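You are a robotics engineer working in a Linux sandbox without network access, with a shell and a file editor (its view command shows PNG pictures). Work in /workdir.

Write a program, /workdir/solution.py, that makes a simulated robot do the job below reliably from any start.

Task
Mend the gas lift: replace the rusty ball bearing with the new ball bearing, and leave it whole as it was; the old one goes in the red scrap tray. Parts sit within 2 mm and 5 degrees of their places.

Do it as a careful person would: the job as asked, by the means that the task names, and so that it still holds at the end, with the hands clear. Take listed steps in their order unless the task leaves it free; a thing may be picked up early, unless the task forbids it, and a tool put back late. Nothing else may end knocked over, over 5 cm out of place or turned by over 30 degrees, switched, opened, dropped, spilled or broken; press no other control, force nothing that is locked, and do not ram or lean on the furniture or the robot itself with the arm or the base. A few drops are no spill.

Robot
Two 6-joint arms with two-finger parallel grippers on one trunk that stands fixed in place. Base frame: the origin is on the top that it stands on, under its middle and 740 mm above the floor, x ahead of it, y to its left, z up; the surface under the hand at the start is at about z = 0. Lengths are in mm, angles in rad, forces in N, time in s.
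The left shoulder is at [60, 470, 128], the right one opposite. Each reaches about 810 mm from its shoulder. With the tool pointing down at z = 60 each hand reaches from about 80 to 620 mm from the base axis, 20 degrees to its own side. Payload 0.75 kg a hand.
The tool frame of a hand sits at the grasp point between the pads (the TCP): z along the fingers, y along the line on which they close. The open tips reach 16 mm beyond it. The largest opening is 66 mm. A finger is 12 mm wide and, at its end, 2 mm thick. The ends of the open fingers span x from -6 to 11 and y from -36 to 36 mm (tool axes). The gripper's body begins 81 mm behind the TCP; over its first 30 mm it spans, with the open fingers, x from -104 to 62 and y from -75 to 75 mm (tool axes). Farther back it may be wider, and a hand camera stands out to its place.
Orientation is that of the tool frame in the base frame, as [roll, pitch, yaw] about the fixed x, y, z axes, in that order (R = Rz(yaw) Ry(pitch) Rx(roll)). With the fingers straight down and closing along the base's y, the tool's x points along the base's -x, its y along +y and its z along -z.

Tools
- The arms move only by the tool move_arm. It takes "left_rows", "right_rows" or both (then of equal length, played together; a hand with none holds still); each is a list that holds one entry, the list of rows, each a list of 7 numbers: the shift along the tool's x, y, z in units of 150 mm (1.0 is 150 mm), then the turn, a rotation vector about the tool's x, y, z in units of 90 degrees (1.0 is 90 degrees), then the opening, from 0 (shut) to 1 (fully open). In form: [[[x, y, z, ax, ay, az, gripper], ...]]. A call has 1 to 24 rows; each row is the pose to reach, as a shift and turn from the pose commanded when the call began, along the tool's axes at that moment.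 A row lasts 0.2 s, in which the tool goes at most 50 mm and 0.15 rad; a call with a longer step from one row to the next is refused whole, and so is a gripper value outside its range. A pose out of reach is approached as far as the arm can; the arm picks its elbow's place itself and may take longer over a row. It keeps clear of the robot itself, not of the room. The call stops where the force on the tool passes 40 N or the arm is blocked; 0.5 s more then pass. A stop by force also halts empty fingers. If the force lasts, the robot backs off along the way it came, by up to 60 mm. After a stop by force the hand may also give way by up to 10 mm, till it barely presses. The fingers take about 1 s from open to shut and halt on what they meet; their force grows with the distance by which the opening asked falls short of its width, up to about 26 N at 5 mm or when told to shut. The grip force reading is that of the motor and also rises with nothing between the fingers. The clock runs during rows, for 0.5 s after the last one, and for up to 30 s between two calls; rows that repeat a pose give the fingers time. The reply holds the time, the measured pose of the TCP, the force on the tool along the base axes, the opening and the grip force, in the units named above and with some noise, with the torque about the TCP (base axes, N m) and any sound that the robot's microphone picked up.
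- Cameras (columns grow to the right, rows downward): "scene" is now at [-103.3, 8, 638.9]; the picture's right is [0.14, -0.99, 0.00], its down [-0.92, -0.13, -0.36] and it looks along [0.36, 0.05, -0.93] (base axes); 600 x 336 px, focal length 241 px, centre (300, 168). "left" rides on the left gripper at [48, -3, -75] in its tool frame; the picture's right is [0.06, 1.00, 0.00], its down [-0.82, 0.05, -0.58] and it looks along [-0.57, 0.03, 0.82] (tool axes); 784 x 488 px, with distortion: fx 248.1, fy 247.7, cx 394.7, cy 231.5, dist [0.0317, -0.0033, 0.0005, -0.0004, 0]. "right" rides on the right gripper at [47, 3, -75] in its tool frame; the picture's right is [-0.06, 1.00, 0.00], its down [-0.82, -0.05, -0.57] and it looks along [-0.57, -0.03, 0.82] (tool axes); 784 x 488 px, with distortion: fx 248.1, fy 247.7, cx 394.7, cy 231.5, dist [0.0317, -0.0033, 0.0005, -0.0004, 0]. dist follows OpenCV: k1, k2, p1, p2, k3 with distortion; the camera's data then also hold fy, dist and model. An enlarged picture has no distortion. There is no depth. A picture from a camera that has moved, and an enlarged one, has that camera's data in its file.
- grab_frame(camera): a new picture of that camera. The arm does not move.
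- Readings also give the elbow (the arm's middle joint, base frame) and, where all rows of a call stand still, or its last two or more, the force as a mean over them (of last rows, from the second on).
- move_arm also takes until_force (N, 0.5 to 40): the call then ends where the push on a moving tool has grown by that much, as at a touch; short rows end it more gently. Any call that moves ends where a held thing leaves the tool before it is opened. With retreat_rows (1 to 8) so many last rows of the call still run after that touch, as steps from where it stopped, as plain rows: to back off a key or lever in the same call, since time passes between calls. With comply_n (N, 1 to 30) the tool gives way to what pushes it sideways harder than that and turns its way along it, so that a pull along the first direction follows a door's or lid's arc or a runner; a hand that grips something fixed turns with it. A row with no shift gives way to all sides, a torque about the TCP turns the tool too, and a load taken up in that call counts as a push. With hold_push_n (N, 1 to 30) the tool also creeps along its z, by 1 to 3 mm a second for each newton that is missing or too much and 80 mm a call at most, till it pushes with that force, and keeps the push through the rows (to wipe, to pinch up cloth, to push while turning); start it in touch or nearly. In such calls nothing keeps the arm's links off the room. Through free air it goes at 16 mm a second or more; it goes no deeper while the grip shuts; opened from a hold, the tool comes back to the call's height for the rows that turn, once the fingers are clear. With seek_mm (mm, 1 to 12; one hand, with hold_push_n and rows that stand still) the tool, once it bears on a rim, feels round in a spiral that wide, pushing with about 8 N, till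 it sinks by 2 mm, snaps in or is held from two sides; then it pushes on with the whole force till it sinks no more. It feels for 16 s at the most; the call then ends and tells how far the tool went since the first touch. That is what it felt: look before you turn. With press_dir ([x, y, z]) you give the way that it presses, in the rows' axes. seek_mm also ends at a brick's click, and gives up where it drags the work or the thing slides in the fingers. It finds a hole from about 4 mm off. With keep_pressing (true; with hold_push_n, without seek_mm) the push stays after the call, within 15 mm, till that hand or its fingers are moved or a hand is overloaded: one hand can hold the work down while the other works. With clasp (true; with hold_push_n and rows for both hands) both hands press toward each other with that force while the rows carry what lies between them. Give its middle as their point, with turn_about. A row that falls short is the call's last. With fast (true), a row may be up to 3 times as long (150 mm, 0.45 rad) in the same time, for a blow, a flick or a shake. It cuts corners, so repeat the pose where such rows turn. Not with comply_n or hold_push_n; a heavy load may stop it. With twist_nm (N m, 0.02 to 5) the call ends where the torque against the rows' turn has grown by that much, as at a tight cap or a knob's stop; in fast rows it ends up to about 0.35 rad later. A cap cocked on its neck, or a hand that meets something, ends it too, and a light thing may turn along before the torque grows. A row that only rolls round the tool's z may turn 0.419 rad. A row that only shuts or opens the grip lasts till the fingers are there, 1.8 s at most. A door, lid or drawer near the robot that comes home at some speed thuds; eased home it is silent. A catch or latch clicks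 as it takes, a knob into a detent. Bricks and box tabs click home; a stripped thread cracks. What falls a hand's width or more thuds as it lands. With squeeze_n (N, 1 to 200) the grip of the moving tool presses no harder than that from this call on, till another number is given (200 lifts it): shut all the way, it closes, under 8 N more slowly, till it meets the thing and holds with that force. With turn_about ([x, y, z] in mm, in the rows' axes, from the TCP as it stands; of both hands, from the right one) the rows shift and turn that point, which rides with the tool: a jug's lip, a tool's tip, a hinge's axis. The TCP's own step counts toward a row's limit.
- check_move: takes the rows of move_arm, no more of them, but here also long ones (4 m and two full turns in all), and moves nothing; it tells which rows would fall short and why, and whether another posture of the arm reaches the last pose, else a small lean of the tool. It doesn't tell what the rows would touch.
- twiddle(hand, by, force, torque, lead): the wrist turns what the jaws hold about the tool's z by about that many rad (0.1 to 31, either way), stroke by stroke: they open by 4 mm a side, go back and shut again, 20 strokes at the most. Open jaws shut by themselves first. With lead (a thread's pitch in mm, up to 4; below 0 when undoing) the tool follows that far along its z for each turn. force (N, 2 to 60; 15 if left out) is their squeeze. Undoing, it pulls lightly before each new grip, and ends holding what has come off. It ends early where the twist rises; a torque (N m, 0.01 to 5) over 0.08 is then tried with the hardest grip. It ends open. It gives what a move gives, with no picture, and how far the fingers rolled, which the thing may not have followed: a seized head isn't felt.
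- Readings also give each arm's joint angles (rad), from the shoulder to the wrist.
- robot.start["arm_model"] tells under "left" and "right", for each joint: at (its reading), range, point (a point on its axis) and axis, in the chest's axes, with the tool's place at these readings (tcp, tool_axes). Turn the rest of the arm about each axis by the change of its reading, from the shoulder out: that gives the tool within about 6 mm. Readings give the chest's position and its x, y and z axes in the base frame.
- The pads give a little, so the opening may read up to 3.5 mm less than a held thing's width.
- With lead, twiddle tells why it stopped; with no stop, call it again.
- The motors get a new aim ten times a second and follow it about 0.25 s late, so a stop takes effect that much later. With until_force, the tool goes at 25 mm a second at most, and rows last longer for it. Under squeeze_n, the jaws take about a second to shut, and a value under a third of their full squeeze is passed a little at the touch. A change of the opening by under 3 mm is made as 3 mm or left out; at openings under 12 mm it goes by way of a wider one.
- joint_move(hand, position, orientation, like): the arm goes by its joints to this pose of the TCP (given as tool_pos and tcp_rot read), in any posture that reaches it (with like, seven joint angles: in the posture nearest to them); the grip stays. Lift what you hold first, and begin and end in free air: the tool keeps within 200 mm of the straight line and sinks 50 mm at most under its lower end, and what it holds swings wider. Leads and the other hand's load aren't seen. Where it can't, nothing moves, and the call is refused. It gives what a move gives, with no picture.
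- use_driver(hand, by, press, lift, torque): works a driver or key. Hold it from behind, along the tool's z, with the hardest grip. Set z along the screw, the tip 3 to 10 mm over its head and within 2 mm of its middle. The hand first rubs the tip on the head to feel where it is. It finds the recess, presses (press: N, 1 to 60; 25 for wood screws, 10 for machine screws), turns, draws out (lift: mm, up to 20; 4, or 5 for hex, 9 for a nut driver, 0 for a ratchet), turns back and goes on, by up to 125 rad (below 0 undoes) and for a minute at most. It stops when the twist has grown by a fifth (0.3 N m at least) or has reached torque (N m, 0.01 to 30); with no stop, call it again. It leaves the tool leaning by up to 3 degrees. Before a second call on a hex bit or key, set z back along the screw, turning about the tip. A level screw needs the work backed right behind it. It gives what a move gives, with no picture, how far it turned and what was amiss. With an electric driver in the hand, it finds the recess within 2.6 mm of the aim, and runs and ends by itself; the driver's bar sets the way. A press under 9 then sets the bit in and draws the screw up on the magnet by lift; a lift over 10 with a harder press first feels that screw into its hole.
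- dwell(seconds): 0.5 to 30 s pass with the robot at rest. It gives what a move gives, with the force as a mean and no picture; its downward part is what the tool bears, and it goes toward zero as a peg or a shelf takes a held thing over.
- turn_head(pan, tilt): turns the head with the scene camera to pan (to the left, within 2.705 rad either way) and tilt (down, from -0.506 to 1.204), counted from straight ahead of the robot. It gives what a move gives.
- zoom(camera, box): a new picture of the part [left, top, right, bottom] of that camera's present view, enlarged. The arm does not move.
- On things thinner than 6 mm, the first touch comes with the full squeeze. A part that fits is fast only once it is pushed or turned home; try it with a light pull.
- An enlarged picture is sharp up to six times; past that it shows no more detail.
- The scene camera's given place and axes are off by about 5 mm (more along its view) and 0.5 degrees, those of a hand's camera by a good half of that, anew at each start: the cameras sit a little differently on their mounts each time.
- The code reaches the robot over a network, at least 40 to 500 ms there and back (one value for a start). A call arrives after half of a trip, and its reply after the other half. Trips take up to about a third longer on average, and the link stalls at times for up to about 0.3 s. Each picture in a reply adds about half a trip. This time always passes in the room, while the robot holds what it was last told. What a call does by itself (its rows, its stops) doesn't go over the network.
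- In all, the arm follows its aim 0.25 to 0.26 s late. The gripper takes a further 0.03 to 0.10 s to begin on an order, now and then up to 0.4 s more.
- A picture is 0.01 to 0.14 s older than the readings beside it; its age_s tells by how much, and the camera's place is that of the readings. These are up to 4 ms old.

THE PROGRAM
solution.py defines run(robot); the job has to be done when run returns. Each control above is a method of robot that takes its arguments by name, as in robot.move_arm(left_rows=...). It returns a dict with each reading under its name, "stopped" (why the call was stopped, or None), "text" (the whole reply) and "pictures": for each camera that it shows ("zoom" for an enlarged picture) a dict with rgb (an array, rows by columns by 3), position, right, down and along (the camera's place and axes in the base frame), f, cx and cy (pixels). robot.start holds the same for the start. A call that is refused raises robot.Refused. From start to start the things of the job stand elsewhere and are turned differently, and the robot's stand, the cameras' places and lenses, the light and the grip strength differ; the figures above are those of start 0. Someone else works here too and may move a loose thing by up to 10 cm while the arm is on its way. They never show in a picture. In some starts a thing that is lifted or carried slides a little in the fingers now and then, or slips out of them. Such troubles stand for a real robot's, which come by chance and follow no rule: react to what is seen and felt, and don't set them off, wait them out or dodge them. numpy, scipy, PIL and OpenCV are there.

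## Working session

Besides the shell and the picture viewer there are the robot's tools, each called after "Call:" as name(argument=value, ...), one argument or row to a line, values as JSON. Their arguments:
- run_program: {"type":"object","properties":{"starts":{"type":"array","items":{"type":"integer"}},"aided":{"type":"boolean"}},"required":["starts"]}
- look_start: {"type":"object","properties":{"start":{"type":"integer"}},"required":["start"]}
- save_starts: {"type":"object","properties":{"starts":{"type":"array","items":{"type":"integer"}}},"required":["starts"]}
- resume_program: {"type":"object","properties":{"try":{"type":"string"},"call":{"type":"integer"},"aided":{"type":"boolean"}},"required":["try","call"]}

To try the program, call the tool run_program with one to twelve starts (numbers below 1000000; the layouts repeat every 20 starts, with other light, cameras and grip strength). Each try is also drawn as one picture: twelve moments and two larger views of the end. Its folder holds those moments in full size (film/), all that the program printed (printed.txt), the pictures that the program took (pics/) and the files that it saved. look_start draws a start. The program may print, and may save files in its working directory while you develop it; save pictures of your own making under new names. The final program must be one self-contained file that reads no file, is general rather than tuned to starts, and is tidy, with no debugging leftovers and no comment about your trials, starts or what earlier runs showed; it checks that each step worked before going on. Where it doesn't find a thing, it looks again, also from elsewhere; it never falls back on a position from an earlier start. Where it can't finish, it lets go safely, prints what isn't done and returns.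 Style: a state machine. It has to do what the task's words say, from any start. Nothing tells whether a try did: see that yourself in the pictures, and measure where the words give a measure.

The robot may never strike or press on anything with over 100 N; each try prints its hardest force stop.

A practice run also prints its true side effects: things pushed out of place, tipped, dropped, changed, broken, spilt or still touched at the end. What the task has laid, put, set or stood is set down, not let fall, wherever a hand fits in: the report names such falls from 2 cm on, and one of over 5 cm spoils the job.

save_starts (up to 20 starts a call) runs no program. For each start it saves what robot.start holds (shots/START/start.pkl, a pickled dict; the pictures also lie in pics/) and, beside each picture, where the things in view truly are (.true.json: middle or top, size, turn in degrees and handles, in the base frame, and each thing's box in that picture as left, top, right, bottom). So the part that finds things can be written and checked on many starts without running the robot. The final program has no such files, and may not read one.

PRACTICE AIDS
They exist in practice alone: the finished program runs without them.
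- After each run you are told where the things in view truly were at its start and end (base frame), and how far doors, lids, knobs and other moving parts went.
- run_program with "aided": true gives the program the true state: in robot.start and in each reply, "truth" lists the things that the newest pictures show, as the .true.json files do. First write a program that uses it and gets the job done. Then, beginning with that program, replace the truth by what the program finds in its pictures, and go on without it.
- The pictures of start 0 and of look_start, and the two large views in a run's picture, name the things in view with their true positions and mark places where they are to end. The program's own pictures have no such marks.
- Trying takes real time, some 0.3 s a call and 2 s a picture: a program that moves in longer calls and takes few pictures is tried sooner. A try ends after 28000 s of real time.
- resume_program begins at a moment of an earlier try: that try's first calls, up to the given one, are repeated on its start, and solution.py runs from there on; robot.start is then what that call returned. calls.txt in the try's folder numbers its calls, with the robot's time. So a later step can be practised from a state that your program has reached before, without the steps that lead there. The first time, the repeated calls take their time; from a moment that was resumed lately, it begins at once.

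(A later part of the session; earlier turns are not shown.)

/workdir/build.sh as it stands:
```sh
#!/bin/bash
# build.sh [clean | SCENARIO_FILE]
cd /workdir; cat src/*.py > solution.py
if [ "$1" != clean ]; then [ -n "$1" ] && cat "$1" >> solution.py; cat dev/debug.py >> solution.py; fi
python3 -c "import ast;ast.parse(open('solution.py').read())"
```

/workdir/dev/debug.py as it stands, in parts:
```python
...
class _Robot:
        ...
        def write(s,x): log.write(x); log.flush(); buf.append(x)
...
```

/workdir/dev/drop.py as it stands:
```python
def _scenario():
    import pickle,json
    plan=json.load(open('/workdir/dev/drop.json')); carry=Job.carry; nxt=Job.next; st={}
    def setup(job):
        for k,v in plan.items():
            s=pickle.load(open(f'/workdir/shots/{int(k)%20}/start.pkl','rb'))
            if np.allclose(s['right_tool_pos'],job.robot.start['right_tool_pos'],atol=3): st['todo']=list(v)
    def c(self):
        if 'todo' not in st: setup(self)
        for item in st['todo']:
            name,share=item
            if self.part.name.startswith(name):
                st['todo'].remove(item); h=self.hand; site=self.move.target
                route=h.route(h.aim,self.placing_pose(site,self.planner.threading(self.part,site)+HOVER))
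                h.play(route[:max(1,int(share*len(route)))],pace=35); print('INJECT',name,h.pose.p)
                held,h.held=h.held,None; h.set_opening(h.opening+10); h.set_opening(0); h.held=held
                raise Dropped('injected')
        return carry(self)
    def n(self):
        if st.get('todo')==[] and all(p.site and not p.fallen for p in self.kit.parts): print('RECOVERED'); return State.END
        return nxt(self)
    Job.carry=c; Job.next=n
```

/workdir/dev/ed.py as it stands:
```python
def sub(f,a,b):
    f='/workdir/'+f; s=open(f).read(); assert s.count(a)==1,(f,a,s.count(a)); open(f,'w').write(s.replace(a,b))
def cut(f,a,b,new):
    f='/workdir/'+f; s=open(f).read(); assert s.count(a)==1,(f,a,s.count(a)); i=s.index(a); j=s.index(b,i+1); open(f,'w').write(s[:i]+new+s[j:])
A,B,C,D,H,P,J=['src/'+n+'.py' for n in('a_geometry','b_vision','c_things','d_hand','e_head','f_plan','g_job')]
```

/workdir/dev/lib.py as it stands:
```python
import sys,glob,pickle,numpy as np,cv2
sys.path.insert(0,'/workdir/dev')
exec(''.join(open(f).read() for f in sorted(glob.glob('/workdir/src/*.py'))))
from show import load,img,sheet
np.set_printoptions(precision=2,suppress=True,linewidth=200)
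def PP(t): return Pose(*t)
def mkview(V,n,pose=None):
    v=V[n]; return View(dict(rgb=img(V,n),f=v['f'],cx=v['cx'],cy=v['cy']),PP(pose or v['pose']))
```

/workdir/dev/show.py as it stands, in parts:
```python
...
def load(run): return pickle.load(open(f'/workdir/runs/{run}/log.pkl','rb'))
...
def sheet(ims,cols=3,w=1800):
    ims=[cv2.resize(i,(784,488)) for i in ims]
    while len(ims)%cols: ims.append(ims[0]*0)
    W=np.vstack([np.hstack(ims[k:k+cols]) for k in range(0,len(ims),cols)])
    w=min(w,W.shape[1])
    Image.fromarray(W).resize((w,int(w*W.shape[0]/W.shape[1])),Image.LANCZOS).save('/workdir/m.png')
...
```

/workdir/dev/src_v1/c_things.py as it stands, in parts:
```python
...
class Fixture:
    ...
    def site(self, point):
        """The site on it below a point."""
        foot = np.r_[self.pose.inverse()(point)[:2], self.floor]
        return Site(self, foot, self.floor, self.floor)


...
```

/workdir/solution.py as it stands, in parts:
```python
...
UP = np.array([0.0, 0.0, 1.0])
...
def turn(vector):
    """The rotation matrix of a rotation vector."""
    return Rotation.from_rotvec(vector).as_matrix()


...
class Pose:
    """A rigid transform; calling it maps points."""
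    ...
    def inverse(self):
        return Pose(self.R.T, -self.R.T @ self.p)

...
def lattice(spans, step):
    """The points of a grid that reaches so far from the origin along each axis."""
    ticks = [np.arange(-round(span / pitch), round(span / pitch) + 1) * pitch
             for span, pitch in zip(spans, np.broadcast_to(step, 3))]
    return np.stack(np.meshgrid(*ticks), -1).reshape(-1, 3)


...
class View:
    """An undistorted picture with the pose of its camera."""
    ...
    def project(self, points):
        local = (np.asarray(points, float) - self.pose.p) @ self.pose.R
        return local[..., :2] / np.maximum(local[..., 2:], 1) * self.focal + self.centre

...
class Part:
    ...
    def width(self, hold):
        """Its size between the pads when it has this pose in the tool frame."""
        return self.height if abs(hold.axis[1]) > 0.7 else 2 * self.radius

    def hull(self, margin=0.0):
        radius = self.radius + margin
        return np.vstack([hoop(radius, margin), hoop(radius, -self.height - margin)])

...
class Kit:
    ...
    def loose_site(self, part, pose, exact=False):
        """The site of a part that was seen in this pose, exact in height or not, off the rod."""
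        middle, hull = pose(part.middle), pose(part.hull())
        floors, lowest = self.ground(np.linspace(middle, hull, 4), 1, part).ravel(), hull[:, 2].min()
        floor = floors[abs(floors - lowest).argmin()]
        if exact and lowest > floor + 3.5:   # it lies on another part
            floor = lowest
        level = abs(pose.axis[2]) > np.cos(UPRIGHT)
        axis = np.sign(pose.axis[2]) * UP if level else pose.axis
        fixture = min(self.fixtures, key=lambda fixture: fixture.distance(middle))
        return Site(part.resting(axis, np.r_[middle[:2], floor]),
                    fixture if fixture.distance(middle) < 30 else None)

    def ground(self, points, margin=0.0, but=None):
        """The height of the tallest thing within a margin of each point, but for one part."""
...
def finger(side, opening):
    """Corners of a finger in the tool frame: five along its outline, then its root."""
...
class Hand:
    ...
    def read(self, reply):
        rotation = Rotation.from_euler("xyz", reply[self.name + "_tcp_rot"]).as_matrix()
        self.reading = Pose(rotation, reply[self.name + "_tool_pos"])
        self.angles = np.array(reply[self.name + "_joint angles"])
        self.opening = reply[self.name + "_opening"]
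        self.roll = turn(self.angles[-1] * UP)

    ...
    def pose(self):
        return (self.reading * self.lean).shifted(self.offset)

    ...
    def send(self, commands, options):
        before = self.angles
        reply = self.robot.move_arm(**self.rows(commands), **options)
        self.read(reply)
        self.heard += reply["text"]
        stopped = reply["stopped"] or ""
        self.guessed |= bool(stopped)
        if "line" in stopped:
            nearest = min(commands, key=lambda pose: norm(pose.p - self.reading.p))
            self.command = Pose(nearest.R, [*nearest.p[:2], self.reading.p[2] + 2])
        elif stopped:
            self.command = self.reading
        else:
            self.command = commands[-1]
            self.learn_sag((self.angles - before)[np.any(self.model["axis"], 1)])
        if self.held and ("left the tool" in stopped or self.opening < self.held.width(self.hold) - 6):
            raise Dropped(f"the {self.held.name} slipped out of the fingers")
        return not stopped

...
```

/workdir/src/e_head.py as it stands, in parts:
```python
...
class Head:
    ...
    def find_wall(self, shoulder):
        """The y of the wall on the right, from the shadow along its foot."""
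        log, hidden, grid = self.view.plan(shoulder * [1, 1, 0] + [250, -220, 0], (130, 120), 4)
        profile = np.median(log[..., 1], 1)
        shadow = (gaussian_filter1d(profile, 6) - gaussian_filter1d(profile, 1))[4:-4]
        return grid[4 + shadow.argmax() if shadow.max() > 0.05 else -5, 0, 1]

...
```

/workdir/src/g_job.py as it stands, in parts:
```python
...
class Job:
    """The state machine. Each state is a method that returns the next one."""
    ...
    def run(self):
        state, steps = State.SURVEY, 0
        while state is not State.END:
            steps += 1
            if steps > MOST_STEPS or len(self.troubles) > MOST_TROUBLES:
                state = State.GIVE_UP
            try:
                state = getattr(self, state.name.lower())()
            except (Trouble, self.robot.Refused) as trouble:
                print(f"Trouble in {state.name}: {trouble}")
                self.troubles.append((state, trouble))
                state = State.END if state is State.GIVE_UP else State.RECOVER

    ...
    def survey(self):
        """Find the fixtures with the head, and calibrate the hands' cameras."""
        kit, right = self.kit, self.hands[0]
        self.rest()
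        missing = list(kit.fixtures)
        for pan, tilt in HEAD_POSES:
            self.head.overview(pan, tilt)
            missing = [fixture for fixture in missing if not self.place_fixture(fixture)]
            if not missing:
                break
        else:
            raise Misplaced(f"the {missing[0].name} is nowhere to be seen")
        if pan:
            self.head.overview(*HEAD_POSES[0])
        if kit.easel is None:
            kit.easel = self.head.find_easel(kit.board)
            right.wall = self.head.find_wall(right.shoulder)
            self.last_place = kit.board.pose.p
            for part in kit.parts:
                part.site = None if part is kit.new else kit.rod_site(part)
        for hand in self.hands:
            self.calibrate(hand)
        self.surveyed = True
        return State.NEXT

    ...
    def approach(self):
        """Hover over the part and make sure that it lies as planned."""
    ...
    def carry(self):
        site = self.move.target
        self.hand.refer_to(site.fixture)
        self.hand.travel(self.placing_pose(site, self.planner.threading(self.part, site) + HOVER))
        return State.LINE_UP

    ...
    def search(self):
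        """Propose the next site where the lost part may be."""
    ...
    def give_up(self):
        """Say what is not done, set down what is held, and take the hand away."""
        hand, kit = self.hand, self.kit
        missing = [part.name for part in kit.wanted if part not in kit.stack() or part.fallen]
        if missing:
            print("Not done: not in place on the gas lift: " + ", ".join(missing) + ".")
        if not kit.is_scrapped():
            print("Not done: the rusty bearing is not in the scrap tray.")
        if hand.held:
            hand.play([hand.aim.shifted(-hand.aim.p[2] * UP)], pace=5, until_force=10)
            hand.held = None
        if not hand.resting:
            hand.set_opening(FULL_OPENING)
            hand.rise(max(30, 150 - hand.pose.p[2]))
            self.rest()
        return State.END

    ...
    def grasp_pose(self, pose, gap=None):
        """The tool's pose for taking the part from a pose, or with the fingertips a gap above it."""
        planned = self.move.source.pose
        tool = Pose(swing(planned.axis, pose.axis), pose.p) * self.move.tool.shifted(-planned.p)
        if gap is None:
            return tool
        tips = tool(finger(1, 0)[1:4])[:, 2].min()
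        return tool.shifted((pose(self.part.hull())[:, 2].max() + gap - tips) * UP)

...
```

```bash
cd /workdir && cat src/a_geometry.py src/b_vision.py
```

```text
"""Mend the gas lift: take it apart, exchange the ball bearing and put it together again.

The head camera finds the stand, the board and the tray. The hand cameras then fit the
known outlines of these fixtures and of the round parts, which corrects the arms' own,
slightly wrong, readings. A state machine moves one part at a time, checks every grasp
and every placing, and searches for a part that has been moved or dropped.
Lengths are in mm, angles in rad.
"""
from collections import Counter
from dataclasses import dataclass
from enum import Enum, auto
from itertools import product

import cv2
import numpy as np
from scipy.ndimage import gaussian_filter1d
from scipy.spatial.transform import Rotation


# ---------------------------------------------------------------- geometry

UP = np.array([0.0, 0.0, 1.0])


def norm(vector):
    return np.linalg.norm(vector, axis=-1)


def unit(vector):
    return vector / np.linalg.norm(vector, axis=-1, keepdims=True)


def turn(vector):
    """The rotation matrix of a rotation vector."""
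    return Rotation.from_rotvec(vector).as_matrix()


def turn_of(matrix):
    """The rotation vector of a rotation matrix."""
    return Rotation.from_matrix(matrix).as_rotvec()


def angle_between(a, b):
    return np.arctan2(norm(np.cross(a, b)), a @ b)


def swing(a, b):
    """The shortest rotation that takes direction a to direction b."""
    axis = np.cross(a, b)
    return turn(angle_between(a, b) * (unit(axis) if norm(axis) > 1e-9 else np.eye(3)[0]))


def bearing(vector):
    """The direction of a vector as seen from above."""
    return np.arctan2(vector[1], vector[0])


class Pose:
    """A rigid transform; calling it maps points."""

    def __init__(self, R=np.eye(3), p=(0, 0, 0)):
        self.R = np.array(R, float)
        self.p = np.array(p, float)

    def __mul__(self, other):
        return Pose(self.R @ other.R, self(other.p))

    def __call__(self, points):
        return np.asarray(points, float) @ self.R.T + self.p

    @property
    def axis(self):
        return self.R[:, 2]

    def inverse(self):
        return Pose(self.R.T, -self.R.T @ self.p)

    def shifted(self, shift):
        return Pose(self.R, self.p + shift)

    def way_to(self, other):
        """The shift and the turn, about its own origin, that take this pose to another."""
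        return np.r_[other.p - self.p, turn_of(other.R @ self.R.T)]

    def moved(self, way):
        return Pose(turn(way[3:]) @ self.R, self.p + way[:3])


def between(poses, shift, angle, least=1):
    """The way from the first of these poses through the others, in steps no longer than so."""
    path = []
    for start, end in zip(poses, poses[1:]):
        way = start.way_to(end)
        count = max(int(np.ceil(max(norm(way[:3]) / shift, norm(way[3:]) / angle) - 1e-6)), least)
        path += [start.moved(way * k / count) for k in range(1, count + 1)]
    return path


def hoop(radius, z, count=16):
    angles = np.arange(count) * 2 * np.pi / count
    return np.c_[radius * np.cos(angles), radius * np.sin(angles), np.full(count, z)]


def lattice(spans, step):
    """The points of a grid that reaches so far from the origin along each axis."""
    ticks = [np.arange(-round(span / pitch), round(span / pitch) + 1) * pitch
             for span, pitch in zip(spans, np.broadcast_to(step, 3))]
    return np.stack(np.meshgrid(*ticks), -1).reshape(-1, 3)


# ---------------------------------------------------------------- pictures and outlines

# A tone weighs the logarithms of red, green and blue; it is higher inside an outline.
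GREEN = np.array([-1.0, 1.2, -0.2])
WOOD = np.array([1.0, 0.0, -1.0])
RED = np.array([1.0, -1.0, 0.0])
DARK = -np.ones(3) / 3
ANY = np.zeros(3)


class View:
    """An undistorted picture with the pose of its camera."""

    def __init__(self, picture, pose=None, white=0.0):
        self.log = np.log(picture["rgb"].astype(np.float32) + 10) - white
        self.focal = picture["f"]
        self.centre = np.array([picture["cx"], picture["cy"]]) - 0.5
        self.pose = pose or camera_pose(picture)
        self.size = np.array(self.log.shape[1::-1])
        self.hidden = np.zeros(self.log.shape[:2], np.float32)
        self.edge_images = {}

    def project(self, points):
        local = (np.asarray(points, float) - self.pose.p) @ self.pose.R
        return local[..., :2] / np.maximum(local[..., 2:], 1) * self.focal + self.centre

    def hide(self, points, margin=4):
        """Mark what lies behind the hull of these points as not visible."""
        hull = cv2.convexHull(np.clip(self.project(points), -2e4, 2e4).astype(np.int32))
        cv2.fillConvexPoly(self.hidden, hull, 1)
        cv2.polylines(self.hidden, [hull], True, 1, 2 * margin)

    def sample(self, pixels, image=None):
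        """Log colours at these pixels, and whether each is hidden or off the picture."""
        x, y = pixels[..., 0].astype(np.float32), pixels[..., 1].astype(np.float32)
        image = self.log if image is None else image
        return (cv2.remap(image, x, y, cv2.INTER_LINEAR, borderMode=cv2.BORDER_REPLICATE),
                cv2.remap(self.hidden, x, y, cv2.INTER_LINEAR, borderValue=1) > 0)

    def scale(self, point):
        """Pixels per mm at a point."""
        return self.focal / norm(point - self.pose.p)

    def plan(self, middle, half, step):
        """The picture laid flat round a point: colours, what is hidden, and the places."""
        grid = middle + lattice((*half, 0), step).reshape(2 * round(half[1] / step) + 1, -1, 3)
        smooth = cv2.GaussianBlur(self.log, (0, 0), max(0.4 * step * self.scale(middle), 0.3))
        return *self.sample(self.project(grid), smooth), grid

    def is_plain(self, middle, radius):
        """Whether what shows of a level disc is all of one colour."""
        log, hidden, grid = self.plan(middle, (radius, radius), 1)
        hidden = cv2.dilate(hidden.astype(np.uint8), np.ones((5, 5))) > 0
        colours = chroma(log[~hidden & (norm(grid - middle) < radius)])
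        return len(colours) < 50 or (norm(colours - np.median(colours, 0)) > 0.2).mean() < 0.08

    def edges(self, sigma):
        """At each pixel, the doubled direction of the edge there; short where there is none."""
        if sigma not in self.edge_images:
            smooth = cv2.GaussianBlur(self.log, (0, 0), sigma) * sigma / 3.2
            dx, dy = cv2.Sobel(smooth, cv2.CV_32F, 1, 0), cv2.Sobel(smooth, cv2.CV_32F, 0, 1)
            doubled = np.dstack([(dx ** 2 - dy ** 2).mean(2), 2 * (dx * dy).mean(2)])
            strength = (dx ** 2 + dy ** 2).mean(2, keepdims=True)
            self.edge_images[sigma] = doubled / (strength + 0.06 ** 2)
        return self.edge_images[sigma]

    def box_round(self, points, least):
        """A zoom box that holds these points and is at least so many pixels high."""
        pixels = np.clip(self.project(points), 0, self.size)
        low, high = pixels.min(0), pixels.max(0)
        half = self.size / 2 * min(max(*((high - low) / self.size), least / self.size[1]), 1)
        middle = np.clip((low + high) / 2, half, self.size - half)
        return [int(round(value)) for value in (*(middle - half), *(middle + half))]


def camera_pose(picture):
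    axes = np.array([picture["right"], picture["down"], picture["along"]]).T
    return Pose(Rotation.from_matrix(axes).as_matrix(), picture["position"])


# An outline is an array with a row for each of its points: the place, the tangent, the
# direction to the inside, the tone and the slack (by how many mm the point may be off).

def outline(points, tangents, inwards, tone, slack):
    columns = [np.broadcast_to(c, points.shape) for c in (points, tangents, inwards, tone)]
    return np.c_[(*columns, np.full(len(points), slack))]


def segment(a, b, inward, tone, count, slack=0.0):
    a, b = np.array(a, float), np.array(b, float)
    points = a + (b - a) * np.linspace(0.06, 0.94, count)[:, None]
    return outline(points, unit(b - a), inward, tone, slack)


def circle(radius, z, slack=0.0, count=48):
    outwards = hoop(1, 0, count)
    return outline(hoop(radius, z, count), np.cross(UP, outwards), -outwards, ANY, slack)


def flanks(radius, low, high, eye, count, slack=0.0):
    """The two sides of an upright cylinder as they show from the eye."""
    spread = np.arccos(radius / max(norm(eye[:2]), 1.15 * radius))
    sides = []
    for angle in bearing(eye) + np.array([-spread, spread]):
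        outward = np.array([np.cos(angle), np.sin(angle), 0])
        sides.append(segment(radius * outward + low * UP, radius * outward + high * UP,
                             -outward, ANY, count, slack))
    return np.vstack(sides)


def slab(half, low, high, eye, tone):
    """A flat box: the lower edge of the sides that face the eye, the upper of the others."""
    sides = []
    for outward in hoop(1, 0, 4):
        along = np.cross(UP, outward)
        out, length = abs(outward[:2]) @ half, abs(along[:2]) @ half
        middle = out * outward + UP * (low if eye @ outward > out else high)
        sides.append(segment(middle - length * along, middle + length * along,
                             -outward, tone, 30))
    return np.vstack(sides)


def unhidden(edges, eye, cylinders):
    """Drop the points that upright cylinders (radius, low, high) hide from the eye."""
    points, keep = edges[:, :3], np.ones(len(edges), bool)
    rays = eye - points
    nearest = -(points[:, :2] * rays[:, :2]).sum(1) / (rays[:, :2] ** 2).sum(1)
    for radius, low, high in cylinders:
        crossings = (np.array([[low], [high]]) - points[:, 2]) / rays[:, 2]
        enter, leave = np.clip(np.sort(crossings, 0), 0, 1)
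        passing = points[:, :2] + np.clip(nearest, enter, leave)[:, None] * rays[:, :2]
        margin = np.where(points[:, 2] > low - 0.01, -0.05, 0.8)
        keep &= (leave - enter < 1e-3) | (norm(passing) > radius + margin)
    return edges[keep]


def measure(view, edges, pose, reach):
    """Look for the picture's edge within reach (mm) across each point of an outline."""
    points = pose(edges[:, :3])
    pixels = view.project(points)
    tangent = unit(view.project(points + 0.1 * edges[:, 3:6] @ pose.R.T) - pixels)
    inward = view.project(points + 0.1 * edges[:, 6:9] @ pose.R.T) - pixels
    normal = tangent[:, ::-1] * [1, -1]
    normal *= np.where((inward * normal).sum(1) < 0, -1, 1)[:, None]
    local = (points - view.pose.p) @ view.pose.R
    scale = view.focal / np.maximum(local[:, 2], 1)
    span = np.maximum(reach * scale, 2.5)

    ticks, tick = np.linspace(-1.5, 1.5, 49, retstep=True)
    lines = pixels[:, None] + (span[:, None] * ticks)[..., None] * normal[:, None]
    samples = [view.sample(lines + side * tangent[:, None]) for side in (-1.5, 0, 1.5)]
    blur = max(1.5, 1 / (np.median(span) * tick))
    slope = gaussian_filter1d(np.mean([colours for colours, _ in samples], 0), blur,
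                              axis=1, order=1, mode="nearest") * 2.5 * blur
    hidden = gaussian_filter1d(samples[1][1].astype(float), blur, axis=1) > 0.02
    tone = edges[:, None, 9:12]
    step = np.where(tone.any(2), (slope * tone).sum(2), 0.6 * norm(slope))
    peak = (step >= np.roll(step, 1, 1)) & (step > np.roll(step, -1, 1))
    score = np.where(peak & ~hidden & (abs(ticks) <= 1), step * (1 - ticks ** 2 / 2), 0)
    rows, best = np.arange(len(points)), np.clip(score.argmax(1), 1, 47)
    before, at, after = (step[rows, best + k] for k in (-1, 0, 1))
    between = np.clip((before - after) / np.minimum(2 * (before + after) - 4 * at, -1e-9),
                      -0.5, 0.5)

    gradient = np.c_[normal, -(normal * local[:, :2]).sum(1) / np.maximum(local[:, 2], 1)]
    gradient = gradient * scale[:, None] @ view.pose.R.T
    visible = ~hidden[:, 24] & (local[:, 2] > 5)
    return {"shift": (ticks[best] + between * tick) * span, "span": span, "visible": visible,
            "trust": np.where(visible & (score[rows, best] > 0.06),
                              np.minimum(score[rows, best] / 0.15, 1), 0),
            "noise": np.hypot(0.7, edges[:, 12] * scale),
            "jacobian": np.c_[np.cross(points - pose.p, gradient), gradient]}


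def fit(views, shape, pose, spread, reaches):
    """Move a pose till shape(eye) lies on the edges in the views.

    spread tells how far the pose may turn about and shift along each axis. Returns the
    pose and the share of the outline's visible points that found their edge.
    """
    prior, moved = np.diag(1 / np.square(spread)), np.zeros(6)
    for reach in reaches:
        found = [measure(view, shape(pose.inverse()(view.pose.p)), pose, reach)
                 for view in views]
        m = {key: np.concatenate([one[key] for one in found]) for key in found[0]}
        jacobian, change = m["jacobian"], np.zeros(6)
        for strictness in (0.6, 0.4, 0.25, 0.15, 0.1, 0.1):
            tolerance = np.maximum(strictness * m["span"], 1.5 * m["noise"])
            miss = (m["shift"] - jacobian @ change) / tolerance
            weighted = jacobian.T * (m["trust"] / (2 * m["noise"] * (1 + miss ** 2)) ** 2)
            change = np.linalg.solve(weighted @ jacobian + prior,
                                     weighted @ m["shift"] - prior @ moved)
        moved += change
        pose = Pose(turn(change[:3]) @ pose.R, pose.p + change[3:])
    met = (m["trust"] > 0) & (abs(m["shift"] - jacobian @ change) < 2.5 * m["noise"])
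    return pose, met.sum() / max(m["visible"].sum(), 30)


def best_fit(views, shape, poses, spread, reaches):
    return max((fit(views, shape, pose, spread, reaches) for pose in poses),
               key=lambda result: result[1])


def chroma(log):
    """Red and blue against green, which shade does not change."""
    return np.stack([log[..., 0] - log[..., 1], log[..., 2] - log[..., 1]], -1)


def match(view, shape, pose, shifts, blur):
    """How well (up to 1) a shape lies on the picture's edges at each shift of its pose."""
    edges = shape(pose.inverse()(view.pose.p))
    points = pose(edges[:, :3])
    tangent = unit(view.project(points + 0.1 * edges[:, 3:6] @ pose.R.T) - view.project(points))
    across = np.c_[tangent[:, 1] ** 2 - tangent[:, 0] ** 2, -2 * tangent.prod(1)]
    image = view.edges(max(round(2 * blur * view.scale(pose.p)) / 2, 0.7))
    scores = []
    for some in np.array_split(shifts, len(shifts) // 2000 + 1):
        found, hidden = view.sample(view.project(points + some[:, None]), image)
        count = np.maximum((~hidden).sum(1), len(points) / 2)
        scores.append(((found * across).sum(2) * ~hidden).sum(1) / count)
    return np.concatenate(scores)
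```

```bash
cd /workdir && cat > /tmp/e2.py <<'E'
import sys; sys.path.insert(0,'/workdir/dev')
from ed import *
sub(J,'''            except (Trouble, self.robot.Refused) as trouble:''','''            except (Trouble, self.robot.Refused, ValueError, cv2.error) as trouble:''')
sub(J,'''        if missing:
            print("Not done: not in place on the gas lift: " + ", ".join(missing) + ".")
''','''        if kit.easel is None:
            print("Not done: the gas lift has not been touched.")
        elif missing:
            print("Not done: not in place on the gas lift: " + ", ".join(missing) + ".")
''')
sub(J,'''        """The tool's pose for taking the part from a pose, or with the fingertips a gap above it."""''','''        """The tool's pose for taking the part from a pose, or with its tips a gap above it."""''')
sub(D,'''        if self.held and ("left the tool" in stopped or self.opening < self.held.width(self.hold) - 6):
''','''        if self.held and ("left the tool" in stopped
                          or self.opening < self.held.width(self.hold) - 6):
''')
sub(C,'''        floors, lowest = self.ground(np.linspace(middle, hull, 4), 1, part).ravel(), hull[:, 2].min()
''','''        floors = self.ground(np.linspace(middle, hull, 4), 1, part).ravel()
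        lowest = hull[:, 2].min()
''')
sub(B,'''    between = np.clip((before - after) / np.minimum(2 * (before + after) - 4 * at, -1e-9),
                      -0.5, 0.5)''','''    fraction = np.clip((before - after) / np.minimum(2 * (before + after) - 4 * at, -1e-9),
                       -0.5, 0.5)''')
sub(B,'''(ticks[best] + between * tick)''','''(ticks[best] + fraction * tick)''')
E
python3 /tmp/e2.py
for f in src/*.py; do python3 - "$f" <<'E'
import sys
f=sys.argv[1]; s=open(f).read().rstrip('\n')+'\n'
if not f.endswith('g_job.py'): s+='\n\n'
open(f,'w').write(s)
E
done
./build.sh clean; awk 'length>100{print FILENAME": "FNR": "length}' solution.py
python3 - <<'E'
import ast,re,collections
s=open('/workdir/solution.py').read(); t=ast.parse(s)
words=collections.Counter(re.findall(r'[A-Za-z_]\w*',s))
names=set()
for n in ast.walk(t):
    if isinstance(n,(ast.FunctionDef,ast.ClassDef)): names.add(n.name)
    if isinstance(n,ast.Name) and isinstance(n.ctx,ast.Store): names.add(n.id)
    if isinstance(n,ast.Attribute) and isinstance(n.ctx,ast.Store): names.add(n.attr)
print('once:',[n for n in names if words[n]==1])
for f in ast.walk(t):
    if isinstance(f,ast.FunctionDef):
        st={n.id for n in ast.walk(f) if isinstance(n,ast.Name) and isinstance(n.ctx,ast.Store)}|{a.arg for a in f.args.args}
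        ld={n.id for n in ast.walk(f) if isinstance(n,ast.Name) and isinstance(n.ctx,ast.Load)}
        u=st-ld-{'_','self'}
        if u: print(f.name,u)
loads={n.attr for n in ast.walk(t) if isinstance(n,ast.Attribute) and isinstance(n.ctx,ast.Load)}
print('attrs never read:',{n.attr for n in ast.walk(t) if isinstance(n,ast.Attribute) and isinstance(n.ctx,ast.Store)}-loads)
E
cat > dev/moved.py <<'E'

def _scenario():
    done=set(); carry=Job.carry; approach=Job.approach
    def shove(job,f,shift,yaw):
        if f in done: return
        done.add(f); new=Pose(turn(yaw*UP)@f.pose.R,f.pose.p+shift); print('INJECT',f.name,shift)
        for p in job.kit.parts:
            if p.site and p.site.fixture is f: p.site.pose=new*f.pose.inverse()*p.site.pose
        m=job.move
        if m.target.fixture is f: m.target.pose=new*f.pose.inverse()*m.target.pose
        if m.source.fixture is f: m.tool=new*f.pose.inverse()*m.tool
        f.pose=new
    def c(self):
        k=self.kit
        if self.part is k.brass: shove(self,k.board,np.array([-10,-70,0]),0.2)
        if self.part is k.rusty and self.move.target.fixture is k.tray: shove(self,k.tray,np.array([60,50,0]),-0.3)
        return carry(self)
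    def a(self):
        if self.part is self.kit.bright: shove(self,self.kit.stand,np.array([70,-30,0]),0.2)
        return approach(self)
    Job.carry=c; Job.approach=a
E
(cd dev && python3 mock.py | grep -c FAIL); ./build.sh dev/moved.py
```

```text
once: ['finish', 'carry', 'recover', 'line_up', '__call__', 'inspect', 'set_down', 'give_up', 'survey', 'approach', '__mul__']
find_wall {'hidden'}
attrs never read: set()
0
```

```bash
cd /workdir && sed -i 's/log, hidden, grid = self.view.plan(shoulder/log, _, grid = self.view.plan(shoulder/' src/e_head.py && ./build.sh dev/moved.py
```

```text
(no output)
```

Call:
run_program(
  starts=[16,18,19,20],
)

```text
start 16: the program ran to its end; ended at 527 s after 479 calls; force stops 0; side effects: none; picture: runs/031_start16/film.png
truly, at the start (base frame, mm): gas lift stand middle [177.0, -227.0, 79.0], turned -54.0 degrees; new ball bearing middle [141.0, 54.0, 27.0], turned -78.0 degrees; lift column middle [177.0, -227.0, 88.0], turned -54.0 degrees; brass end washer middle [177.0, -227.0, 143.0], turned -54.0 degrees; retaining cap middle [177.0, -227.0, 156.0], turned -54.0 degrees; scrap tray top [138.0, 223.0, 4.0], turned -77.0 degrees; gas lift leaflet middle [423.0, -17.0, 133.0], turned -89.0 degrees; red scrap tray middle [138.0, 223.0, 18.0], turned -77.0 degrees
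truly, at the end (base frame, mm): gas lift stand middle [177.0, -227.0, 79.0], turned -54.0 degrees; lift column middle [176.0, -227.0, 88.0], turned -55.0 degrees; brass end washer middle [176.0, -227.0, 143.0], turned -53.0 degrees; retaining cap middle [177.0, -227.0, 156.0], turned -54.0 degrees; rusty ball bearing middle [141.0, 226.0, 9.0], turned -27.0 degrees; scrap tray top [140.0, 224.0, 4.0], turned -77.0 degrees; red scrap tray middle [140.0, 224.0, 18.0], turned -77.0 degrees
Trouble in LINE_UP: the board is not where it was
INJECT stand [ 70 -30   0]
Trouble in APPROACH: the stand is not where it was
INJECT scrap tray [60 50  0]
Trouble in LINE_UP: the scrap tray is not where it was
Done: the new bearing is in, the gas lift is whole, the rusty one is in the tray. real 636 s

start 18: the program ran to its end; ended at 566 s after 519 calls; force stops 0; side effects: none; picture: runs/031_start18/film.png
truly, at the start (base frame, mm): gas lift stand middle [129.0, -306.0, 79.0], turned -86.0 degrees; new ball bearing middle [156.0, -14.0, 27.0], turned -100.0 degrees; lift column middle [129.0, -306.0, 88.0], turned -86.0 degrees; brass end washer middle [129.0, -306.0, 143.0], turned -86.0 degrees; retaining cap middle [129.0, -306.0, 156.0], turned -86.0 degrees; scrap tray top [186.0, 183.0, 4.0], turned -110.0 degrees; gas lift leaflet middle [422.0, -78.0, 133.0], turned -88.0 degrees; bearing board middle [196.0, -72.0, 14.0], turned -100.0 degrees; red scrap tray middle [186.0, 183.0, 18.0], turned -110.0 degrees
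truly, at the end (base frame, mm): gas lift stand middle [129.0, -306.0, 79.0], turned -86.0 degrees; lift column middle [129.0, -306.0, 88.0], turned -84.0 degrees; brass end washer middle [129.0, -306.0, 143.0], turned -99.0 degrees; retaining cap middle [129.0, -306.0, 156.0], turned -85.0 degrees; rusty ball bearing middle [186.0, 185.0, 9.0], turned -67.0 degrees; scrap tray top [186.0, 183.0, 4.0], turned -110.0 degrees; red scrap tray middle [186.0, 183.0, 18.0], turned -110.0 degrees
INJECT stand [ 70 -30   0]
Trouble in APPROACH: the stand is not where it was
INJECT scrap tray [60 50  0]
Trouble in LINE_UP: the scrap tray is not where it was
Trouble in CARRY: the bright washer slipped out of the fingers
Done: the new bearing is in, the gas lift is whole, the rusty one is in the tray. real 689 s

start 19: the program ran to its end; ended at 585 s after 480 calls; force stops 0; side effects: none; picture: runs/031_start19/film.png
truly, at the start (base frame, mm): gas lift stand middle [223.0, -271.0, 79.0], turned -95.0 degrees; new ball bearing middle [217.0, 43.0, 27.0], turned -102.0 degrees; lift column middle [223.0, -271.0, 88.0], turned -95.0 degrees; brass end washer middle [223.0, -271.0, 143.0], turned -95.0 degrees; retaining cap middle [223.0, -271.0, 156.0], turned -95.0 degrees; scrap tray top [220.0, 222.0, 4.0], turned -73.0 degrees; red scrap tray middle [220.0, 222.0, 18.0], turned -73.0 degrees
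truly, at the end (base frame, mm): gas lift stand middle [223.0, -271.0, 79.0], turned -95.0 degrees; new ball bearing middle [222.0, -271.0, 127.0], turned -127.0 degrees; lift column middle [223.0, -271.0, 88.0], turned -99.0 degrees; brass end washer middle [223.0, -271.0, 143.0], turned -110.0 degrees; retaining cap middle [223.0, -271.0, 156.0], turned -95.0 degrees; rusty ball bearing middle [223.0, 223.0, 9.0], turned -65.0 degrees; scrap tray top [221.0, 221.0, 4.0], turned -73.0 degrees; red scrap tray middle [221.0, 221.0, 18.0], turned -73.0 degrees
INJECT board [-10 -70   0]
INJECT stand [ 70 -30   0]
Trouble in APPROACH: the stand is not where it was
INJECT scrap tray [60 50  0]
Trouble in LINE_UP: the scrap tray is not where it was
Done: the new bearing is in, the gas lift is whole, the rusty one is in the tray. real 676 s

start 20: the program ran to its end; ended at 162 s after 147 calls; force stops 0; side effects: none; picture: runs/031_start20/film.png
truly, at the start (base frame, mm): gas lift stand middle [18.0, -154.0, 79.0], turned -79.0 degrees; new ball bearing middle [98.0, 134.0, 27.0], turned -90.0 degrees; lift column middle [18.0, -154.0, 88.0], turned -79.0 degrees; brass end washer middle [18.0, -154.0, 143.0], turned -79.0 degrees; retaining cap middle [18.0, -154.0, 156.0], turned -79.0 degrees; scrap tray top [128.0, 281.0, 4.0], turned -87.0 degrees; red scrap tray middle [128.0, 281.0, 18.0], turned -87.0 degrees; gas lift leaflet middle [363.0, 35.0, 133.0], turned -88.0 degrees
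truly, at the end (base frame, mm): gas lift stand middle [18.0, -153.0, 79.0], turned -79.0 degrees; rod bumper middle [19.0, -153.0, 107.0], turned -80.0 degrees; dark race washer middle [19.0, -153.0, 120.0], turned -80.0 degrees; new ball bearing middle [98.0, 134.0, 27.0], turned -90.0 degrees; bright race washer middle [19.0, -154.0, 134.0], turned -81.0 degrees; lift column middle [180.0, -181.0, 53.0], turned -112.0 degrees; brass end washer middle [118.0, 74.0, 15.0], turned -107.0 degrees; retaining cap middle [148.0, 17.0, 21.0], turned -98.0 degrees; rusty ball bearing middle [19.0, -153.0, 127.0], turned -80.0 degrees; scrap tray top [128.0, 281.0, 4.0], turned -87.0 degrees; red scrap tray middle [128.0, 281.0, 18.0], turned -87.0 degrees; gas lift leaflet middle [363.0, 35.0, 133.0], turned -88.0 degrees
Trouble in SURVEY: the right arm was stopped on its way
Trouble in SURVEY: the right arm was stopped on its way
Trouble in SURVEY: the right arm was stopped on its way
Not done: not in place on the gas lift: new bearing, column, brass washer, retaining cap.
Not done: the rusty bearing is not in the scrap tray.
Trouble in GIVE_UP: the right arm was stopped on its way real 220 s
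```

```bash
cd /workdir && grep -n -A48 "INJECT stand" runs/031_start20/log.txt | cut -c1-190
```

```text
187:INJECT stand [ 70 -30   0]
188-  128 mv r 12 [ 37.28  87.94 -30.96]  -> [82.1, -174.8, 190.6] F [1.1, 6.0, 1.7] o 40.9 
189-   fit#41 stand [45] share 0.01 moved [-1.17 -0.47  0.09] [-0.    0.    0.06] at [  84.77 -193.32    0.09]
190-   fit#42 stand* [45] share 0.62 moved [-70.27  36.64 -85.54] [ -1.67  -1.49 -11.47] at [  15.68 -156.21  -85.54]
191-   fit#43 stand_shape [45, 46] share 0.53 moved [-0.04  0.03 -0.4 ] [-0.01 -0.03 -0.01] at [  85.9  -192.82   -0.4 ]
192-   fit#44 P:bright [46] share 0.00 moved [-0.9  -0.66  0.51] [-0.09  0.22 -0.  ] at [  85.04 -193.51  137.51] lean 0 n 1 col [0. 0.]
193-   fit#45 P:bright [46] share 0.00 moved [0.  1.5 3. ] [0. 0. 0.] at [  85.94 -191.35  153.  ] lean 0 n 17 col [0. 0.]
194-Trouble in APPROACH: the bright washer is not where it was
195-== recover bright call 130
196-  131 mv r 1 [ 0. -0.  0.]  -> [81.9, -175.2, 190.5] F [1.3, 4.0, 0.8] o 40.9 
197-  132 mv r 4 [ -1.42  -1.04 -31.38]  -> [81.7, -176.1, 216.1] F [-0.7, -1.0, -3.7] o 40.9 
198-   miss [0.2 0.9 4.4] 1
199-== inspect bright call 132
200-  133 mv r 8 [-46.06  69.16 117.47]  -> [-0.9, -149.3, 112.0] F [0.5, 1.0, 1.6] o 66.1 
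201-   fit#46 stand [47] share 0.43 moved [ -0.75 -16.22   0.27] [-0.1   0.03  0.1 ] at [  85.19 -209.07    0.27]
202-   fit#47 stand* [47] share 0.53 moved [59.38  8.17  0.02] [1.17 1.26 0.02] at [ 145.33 -184.68    0.02]
203-Trouble in INSPECT: the stand is not where it was
204-== recover bright call 135
205-  136 mv r 1 [0. 0. 0.]  -> [-0.9, -149.6, 111.7] F [0.2, 1.5, 1.9] o 66.1 
206-  137 mv r 4 [ -4.83   0.81 -40.33]  -> [-0.6, -148.9, 141.2] F [0.1, 0.5, -2.8] o 66.1 
207-   miss [-0.3 -0.7  0.5] 1
208-== next bright call 137
209-== survey bright call 137
210-  138 mv r 19 [ 200.31 -289.71  -78.44]  -> [109.2, -297.7, 176.3] F [-1.5, 5.5, -1.5] o 66.1  (right hand): the arm was blocked (upper arm on some
211-Trouble in SURVEY: the right arm was stopped on its way
212-== recover bright call 138
213-  139 mv r 1 [0. 0. 0.]  -> [107.3, -293.7, 177.9] F [-0.1, -1.4, -2.4] o 66.1 
214-  140 mv r 4 [  4.62  -1.31 -34.02]  -> [107.6, -290.5, 207.9] F [0.7, 5.0, -3.6] o 66.1 
215-   miss [-0.3 -3.2  0. ] 1
216-== next bright call 140
217-== survey bright call 140
218-  141 mv r 9 [ -25.41 -165.16   -3.2 ]  -> [110.7, -294.4, 207.4] F [0.8, 1.4, 0.0] o 66.1 (right hand): the arm was blocked (upper arm on somet
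219-Trouble in SURVEY: the right arm was stopped on its way
220-== recover bright call 141
221-  142 mv r 1 [0. 0. 0.]  -> [109.6, -292.8, 207.7] F [0.6, -1.6, -1.4] o 66.1 
222-  143 mv r 4 [  5.76  -5.15 -31.91]  -> [109.2, -294.0, 234.9] F [-0.4, 2.9, -3.0] o 66.1 
223-   miss [0.4 1.2 2.8] 1
224-== next bright call 143
225-== survey bright call 143
226-  144 mv r 9 [ -30.32 -160.2    27.02]  -> [111.9, -297.2, 231.4] F [-0.2, -2.0, -1.4] o 66.1 (right hand): the arm was blocked (upper arm on somet
227-Trouble in SURVEY: the right arm was stopped on its way
228-== recover bright call 144
229-== give_up bright call 144
230-Not done: not in place on the gas lift: new bearing, column, brass washer, retaining cap.
231-Not done: the rusty bearing is not in the scrap tray.
232-  145 mv r 1 [-0.  0.  0.]  -> [111.8, -296.9, 231.5] F [0.8, -2.0, -2.1] o 66.1 
233-  146 mv r 4 [  4.85  -5.52 -32.62]  -> [111.4, -298.0, 262.3] F [-0.2, -0.5, -2.8] o 66.1 
234-   miss [ 0.4  1.1 -0.8] 1
235-  147 mv r 9 [ -34.34 -154.27   52.48]  -> [117.1, -301.7, 256.6] F [1.4, -1.5, -2.2] o 66.1 (right hand): the arm was blocked (upper arm on somet
```

```bash
cd /workdir && sed -n 1,200p dev/debug.py | grep -n -i "align\|offset" ; python3 - <<'E'
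import glob,re,numpy as np
for name in ('stand','board','tray'):
    M=[]
    for f in glob.glob('runs/02[4-9]_*/log.txt')+glob.glob('runs/030_*/log.txt'):
        for l in open(f):
            m=re.search(r'fit#\d+ (\w[\w ]*)\* \[\d+\] share (\S+) moved \[(.*?)\] \[(.*?)\]',l)
            if m and name in m[1] and float(m[2])>.6: M.append([float(m[2])]+[float(x) for x in (m[3]+' '+m[4]).split()])
    M=np.array(M); print(name,len(M)); 
    if len(M): print(np.percentile(M,[0,2,50,98,100],axis=0).round(2))
E
```

```text
stand 31
[[ 6.300e-01 -1.474e+01 -1.490e+00 -3.600e+00 -4.700e-01 -5.800e-01
  -1.560e+00]
 [ 6.400e-01 -1.399e+01 -1.430e+00 -3.530e+00 -3.700e-01 -4.100e-01
  -1.540e+00]
 [ 9.200e-01 -5.430e+00  5.130e+00 -7.500e-01 -1.300e-01 -1.000e-02
  -2.000e-02]
 [ 1.000e+00  2.900e-01  9.390e+00  4.090e+00  2.100e-01  1.020e+00
   7.800e-01]
 [ 1.000e+00  4.900e-01  9.600e+00  4.440e+00  3.500e-01  1.150e+00
   1.090e+00]]
board 50
[[ 6.700e-01 -6.510e+00 -1.738e+01 -6.480e+00 -3.870e+00 -4.160e+00
  -5.250e+00]
 [ 6.800e-01 -6.430e+00 -1.732e+01 -6.450e+00 -3.870e+00 -4.130e+00
  -4.440e+00]
 [ 1.000e+00  2.430e+00  2.000e-02  5.600e-01 -1.100e-01 -1.040e+00
  -3.600e-01]
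 [ 1.000e+00  2.072e+01  1.175e+01  4.280e+00  1.690e+00  2.400e+00
   3.390e+00]
 [ 1.000e+00  2.579e+01  1.646e+01  6.160e+00  1.890e+00  3.660e+00
   3.500e+00]]
tray 18
[[  0.92 -13.76  -8.05  -1.79  -0.7   -0.86  -1.57]
 [  0.92 -13.4   -7.94  -1.54  -0.61  -0.71  -1.54]
 [  0.99  -8.43  -3.8   -0.33   0.     0.69  -0.5 ]
 [  1.    -2.62  -0.65   2.47   0.42   1.86   0.05]
 [  1.    -2.59  -0.28   2.53   0.48   2.28   0.06]]
```

```bash
cd /workdir && python3 - <<'E'
import glob,re,numpy as np,collections
R=collections.defaultdict(list)
for f in sorted(glob.glob('runs/02[3-9]_*/log.txt')+glob.glob('runs/03*/log.txt')):
    st=''
    for l in open(f):
        if l.startswith('=='): st=' '.join(l.split()[1:3])
        m=re.search(r'fit#(\d+) (stand|board|scrap tray|tray)(\*?) \[\d+\] share (\S+)',l)
        if m and m[3] and not st.startswith('surv'):
            R[m[2]].append(float(m[4]))
            if float(m[4])<.75: print(f.split('/')[1],st,m[1],m[2],m[4])
E
```

```text
023_start5 inspect retaining 21 stand 0.65
023_start5 inspect retaining 25 stand 0.56
023_start5 inspect retaining 29 stand 0.69
023_start5 inspect retaining 36 stand 0.31
023_start5 inspect retaining 40 stand 0.40
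025_start21 line_up bright 47 board 0.67
025_start36 line_up bright 44 board 0.69
025_start39 line_up retaining 18 board 0.68
028_start25 line_up retaining 18 board 0.70
030_start11 inspect column 40 stand 0.65
030_start11 inspect column 43 stand 0.68
030_start11 approach column 46 stand 0.63
031_start16 line_up brass 25 board 0.28
031_start16 approach bright 43 stand 0.46
031_start16 line_up rusty 70 scrap tray 0.17
031_start18 approach bright 40 stand 0.31
031_start18 line_up rusty 67 scrap tray 0.20
031_start19 approach bright 44 stand 0.30
031_start19 line_up rusty 71 scrap tray 0.28
031_start20 approach bright 42 stand 0.62
031_start20 inspect bright 47 stand 0.53
```

```bash
cd /workdir && cat dev/show.py | head -30; python3 dev/show.py 2 025_start39 18 025_start21 47 025_start36 44 028_start25 18 2>&1 | tail -3
```

```text
import sys,pickle,cv2,numpy as np
from PIL import Image
def load(run): return pickle.load(open(f'/workdir/runs/{run}/log.pkl','rb'))
def img(V,n): return cv2.imdecode(V[n]['jpg'],1)
def overlay(L,V,k):
    out=[]
    for n,uv,vis,tr,sh,_ in L[k]['ov']:
        im=img(V,n).copy()
        for p,v,t,s in zip(uv,vis,tr,sh):
            if v: cv2.circle(im,tuple(np.round(p).astype(int)),1,(255,0,0) if t==0 else (0,255,255) if abs(s)<2 else (255,0,255),-1)
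        cv2.putText(im,f"f{k} v{n} {L[k]['state']} {L[k]['name']} {L[k]['share']:.2f}",(4,20),0,.7,(255,255,0),2); out.append(im)
    return out
def sheet(ims,cols=3,w=1800):
    ims=[cv2.resize(i,(784,488)) for i in ims]
    while len(ims)%cols: ims.append(ims[0]*0)
    W=np.vstack([np.hstack(ims[k:k+cols]) for k in range(0,len(ims),cols)])
    w=min(w,W.shape[1])
    Image.fromarray(W).resize((w,int(w*W.shape[0]/W.shape[1])),Image.LANCZOS).save('/workdir/m.png')
if __name__=='__main__':
    ims=[]
    for a in sys.argv[2:]:
        if '_start' in a: L,V=load(a)
        elif a[0]=='v':
            im=img(V,int(a[1:])).copy(); cv2.putText(im,a,(4,20),0,.7,(255,255,0),2); ims.append(im)
        else: ims+=overlay(L,V,int(a))
    sheet(ims,int(sys.argv[1]))
```

View /workdir/m.png

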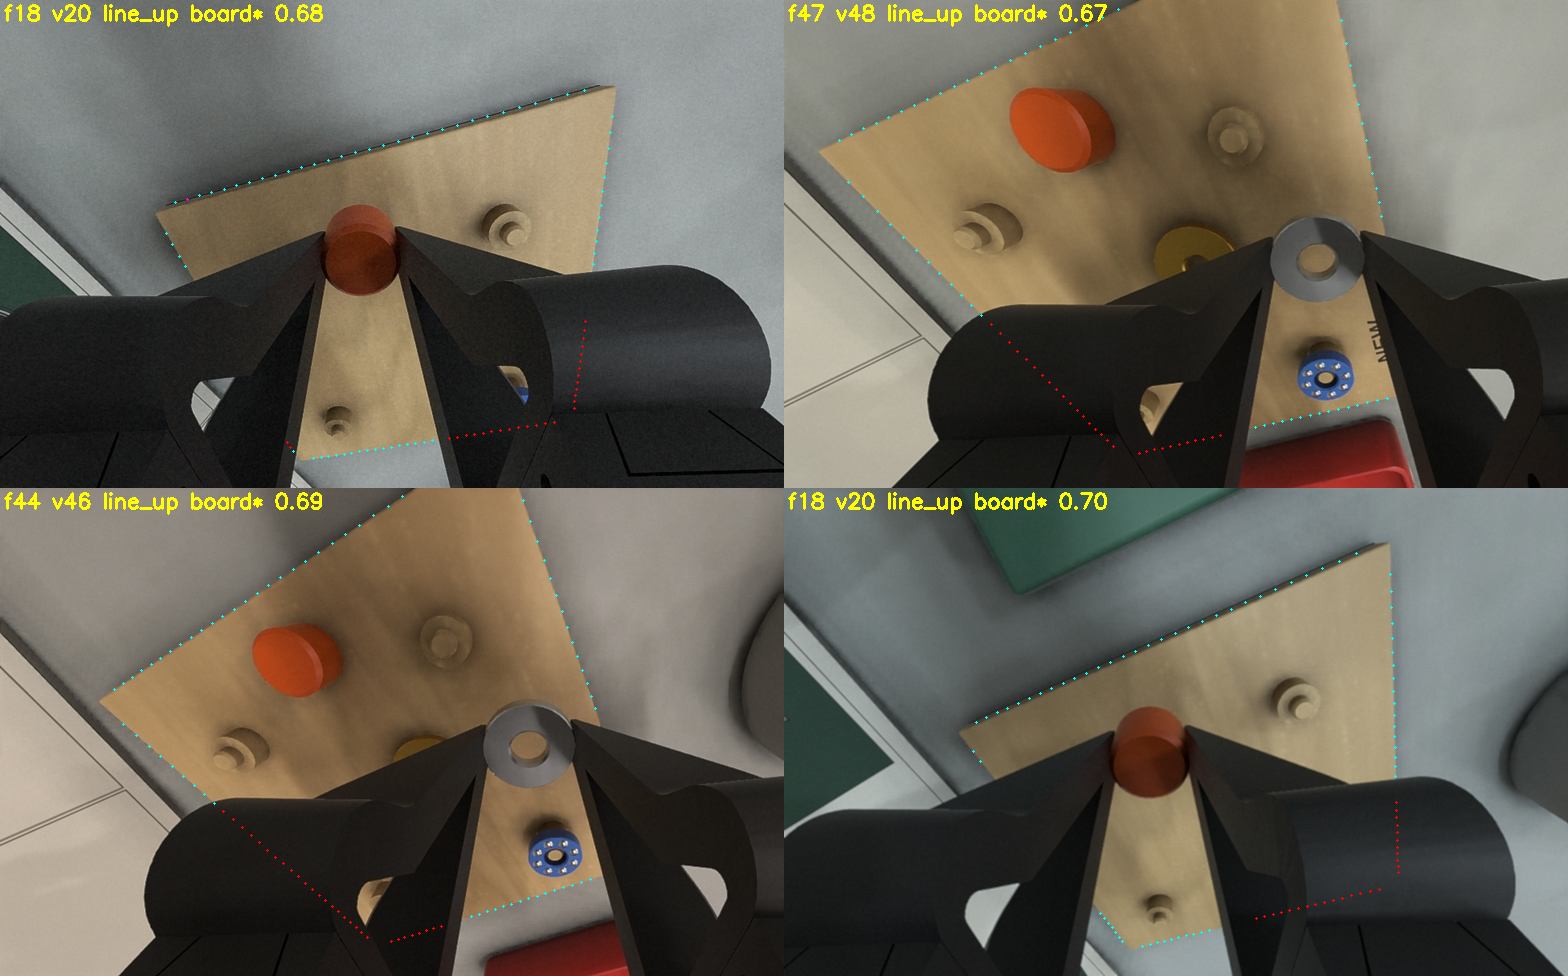

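```bash
cd /workdir && sed -n 1,60p dev/debug.py | cut -c1-200 | grep -n "_V" ; python3 - <<'E'
import pickle
L,V=pickle.load(open('/workdir/runs/025_start21/log.pkl','rb'))
print({k:(type(v).__name__) for k,v in V[48].items()})
E
```

```text
5:_L=[]; _V=[]; _ctx={'job':None,'truth':None,'quiet':0}
9:    _vinit(self,picture,pose,white); self.n=len(_V)
11:    _V.append(dict(jpg=cv2.imencode('.png',picture['rgb'])[1],f=picture['f'],cx=picture['cx'],cy=picture['cy'],pose=_pp(self.pose),truth=_ctx['truth'],
{'jpg': 'ndarray', 'f': 'float', 'cx': 'float', 'cy': 'float', 'pose': 'tuple', 'truth': 'NoneType', 'tool': 'tuple', 'opening': 'float', 'held': 'str', 'hold': 'tuple', 'white': 'ndarray', 'hand': 'str', 'cam': 'str', 'state': 'str', 'part': 'str', 'fixtures': 'list', 'sites': 'dict'}
```

```bash
cd /workdir && ./build.sh clean && cat > /tmp/mk.py <<'E'
import sys; sys.path.insert(0,'/workdir'); sys.path.insert(0,'/workdir/dev')
from solution import *
import show
def carrier(side,opening):
    return (lattice((22,38,18),(22,38,18))+[0,opening/2+58,-58])*[1,side,1]
ims=[]
for run in ('025_start21','031_start16'):
    L,V=show.load(run); seen=set()
    for v in V:
        if v.get('hand') and v['f']<330 and 'opening' in v:
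            key=(v['hand'],round(v['opening']/16))
            if key in seen: continue
            seen.add(key)
            rgb=cv2.imdecode(v['jpg'],1); w=View(dict(rgb=rgb,f=v['f'],cx=v['cx'],cy=v['cy']),Pose(*v['pose'])); T=Pose(*v['tool'])
            im=np.clip((rgb/255.)**.6*255,0,255).astype(np.uint8)
            for s in(-1,1):
                for pts,c in((finger(s,v['opening']),(255,255,0)),(carrier(s,v['opening']),(255,0,0))):
                    h=cv2.convexHull(np.clip(w.project(T(pts)),-2e4,2e4).astype(np.int32)); cv2.polylines(im,[h],True,c,2)
            cv2.putText(im,f"{v['hand']} {v['opening']:.0f} f{v['f']:.0f}",(4,25),0,1,(255,255,0),2); ims.append(im)
show.sheet(ims[:9],3,1500)
E
python3 /tmp/mk.py
```

```text
(no output)
```

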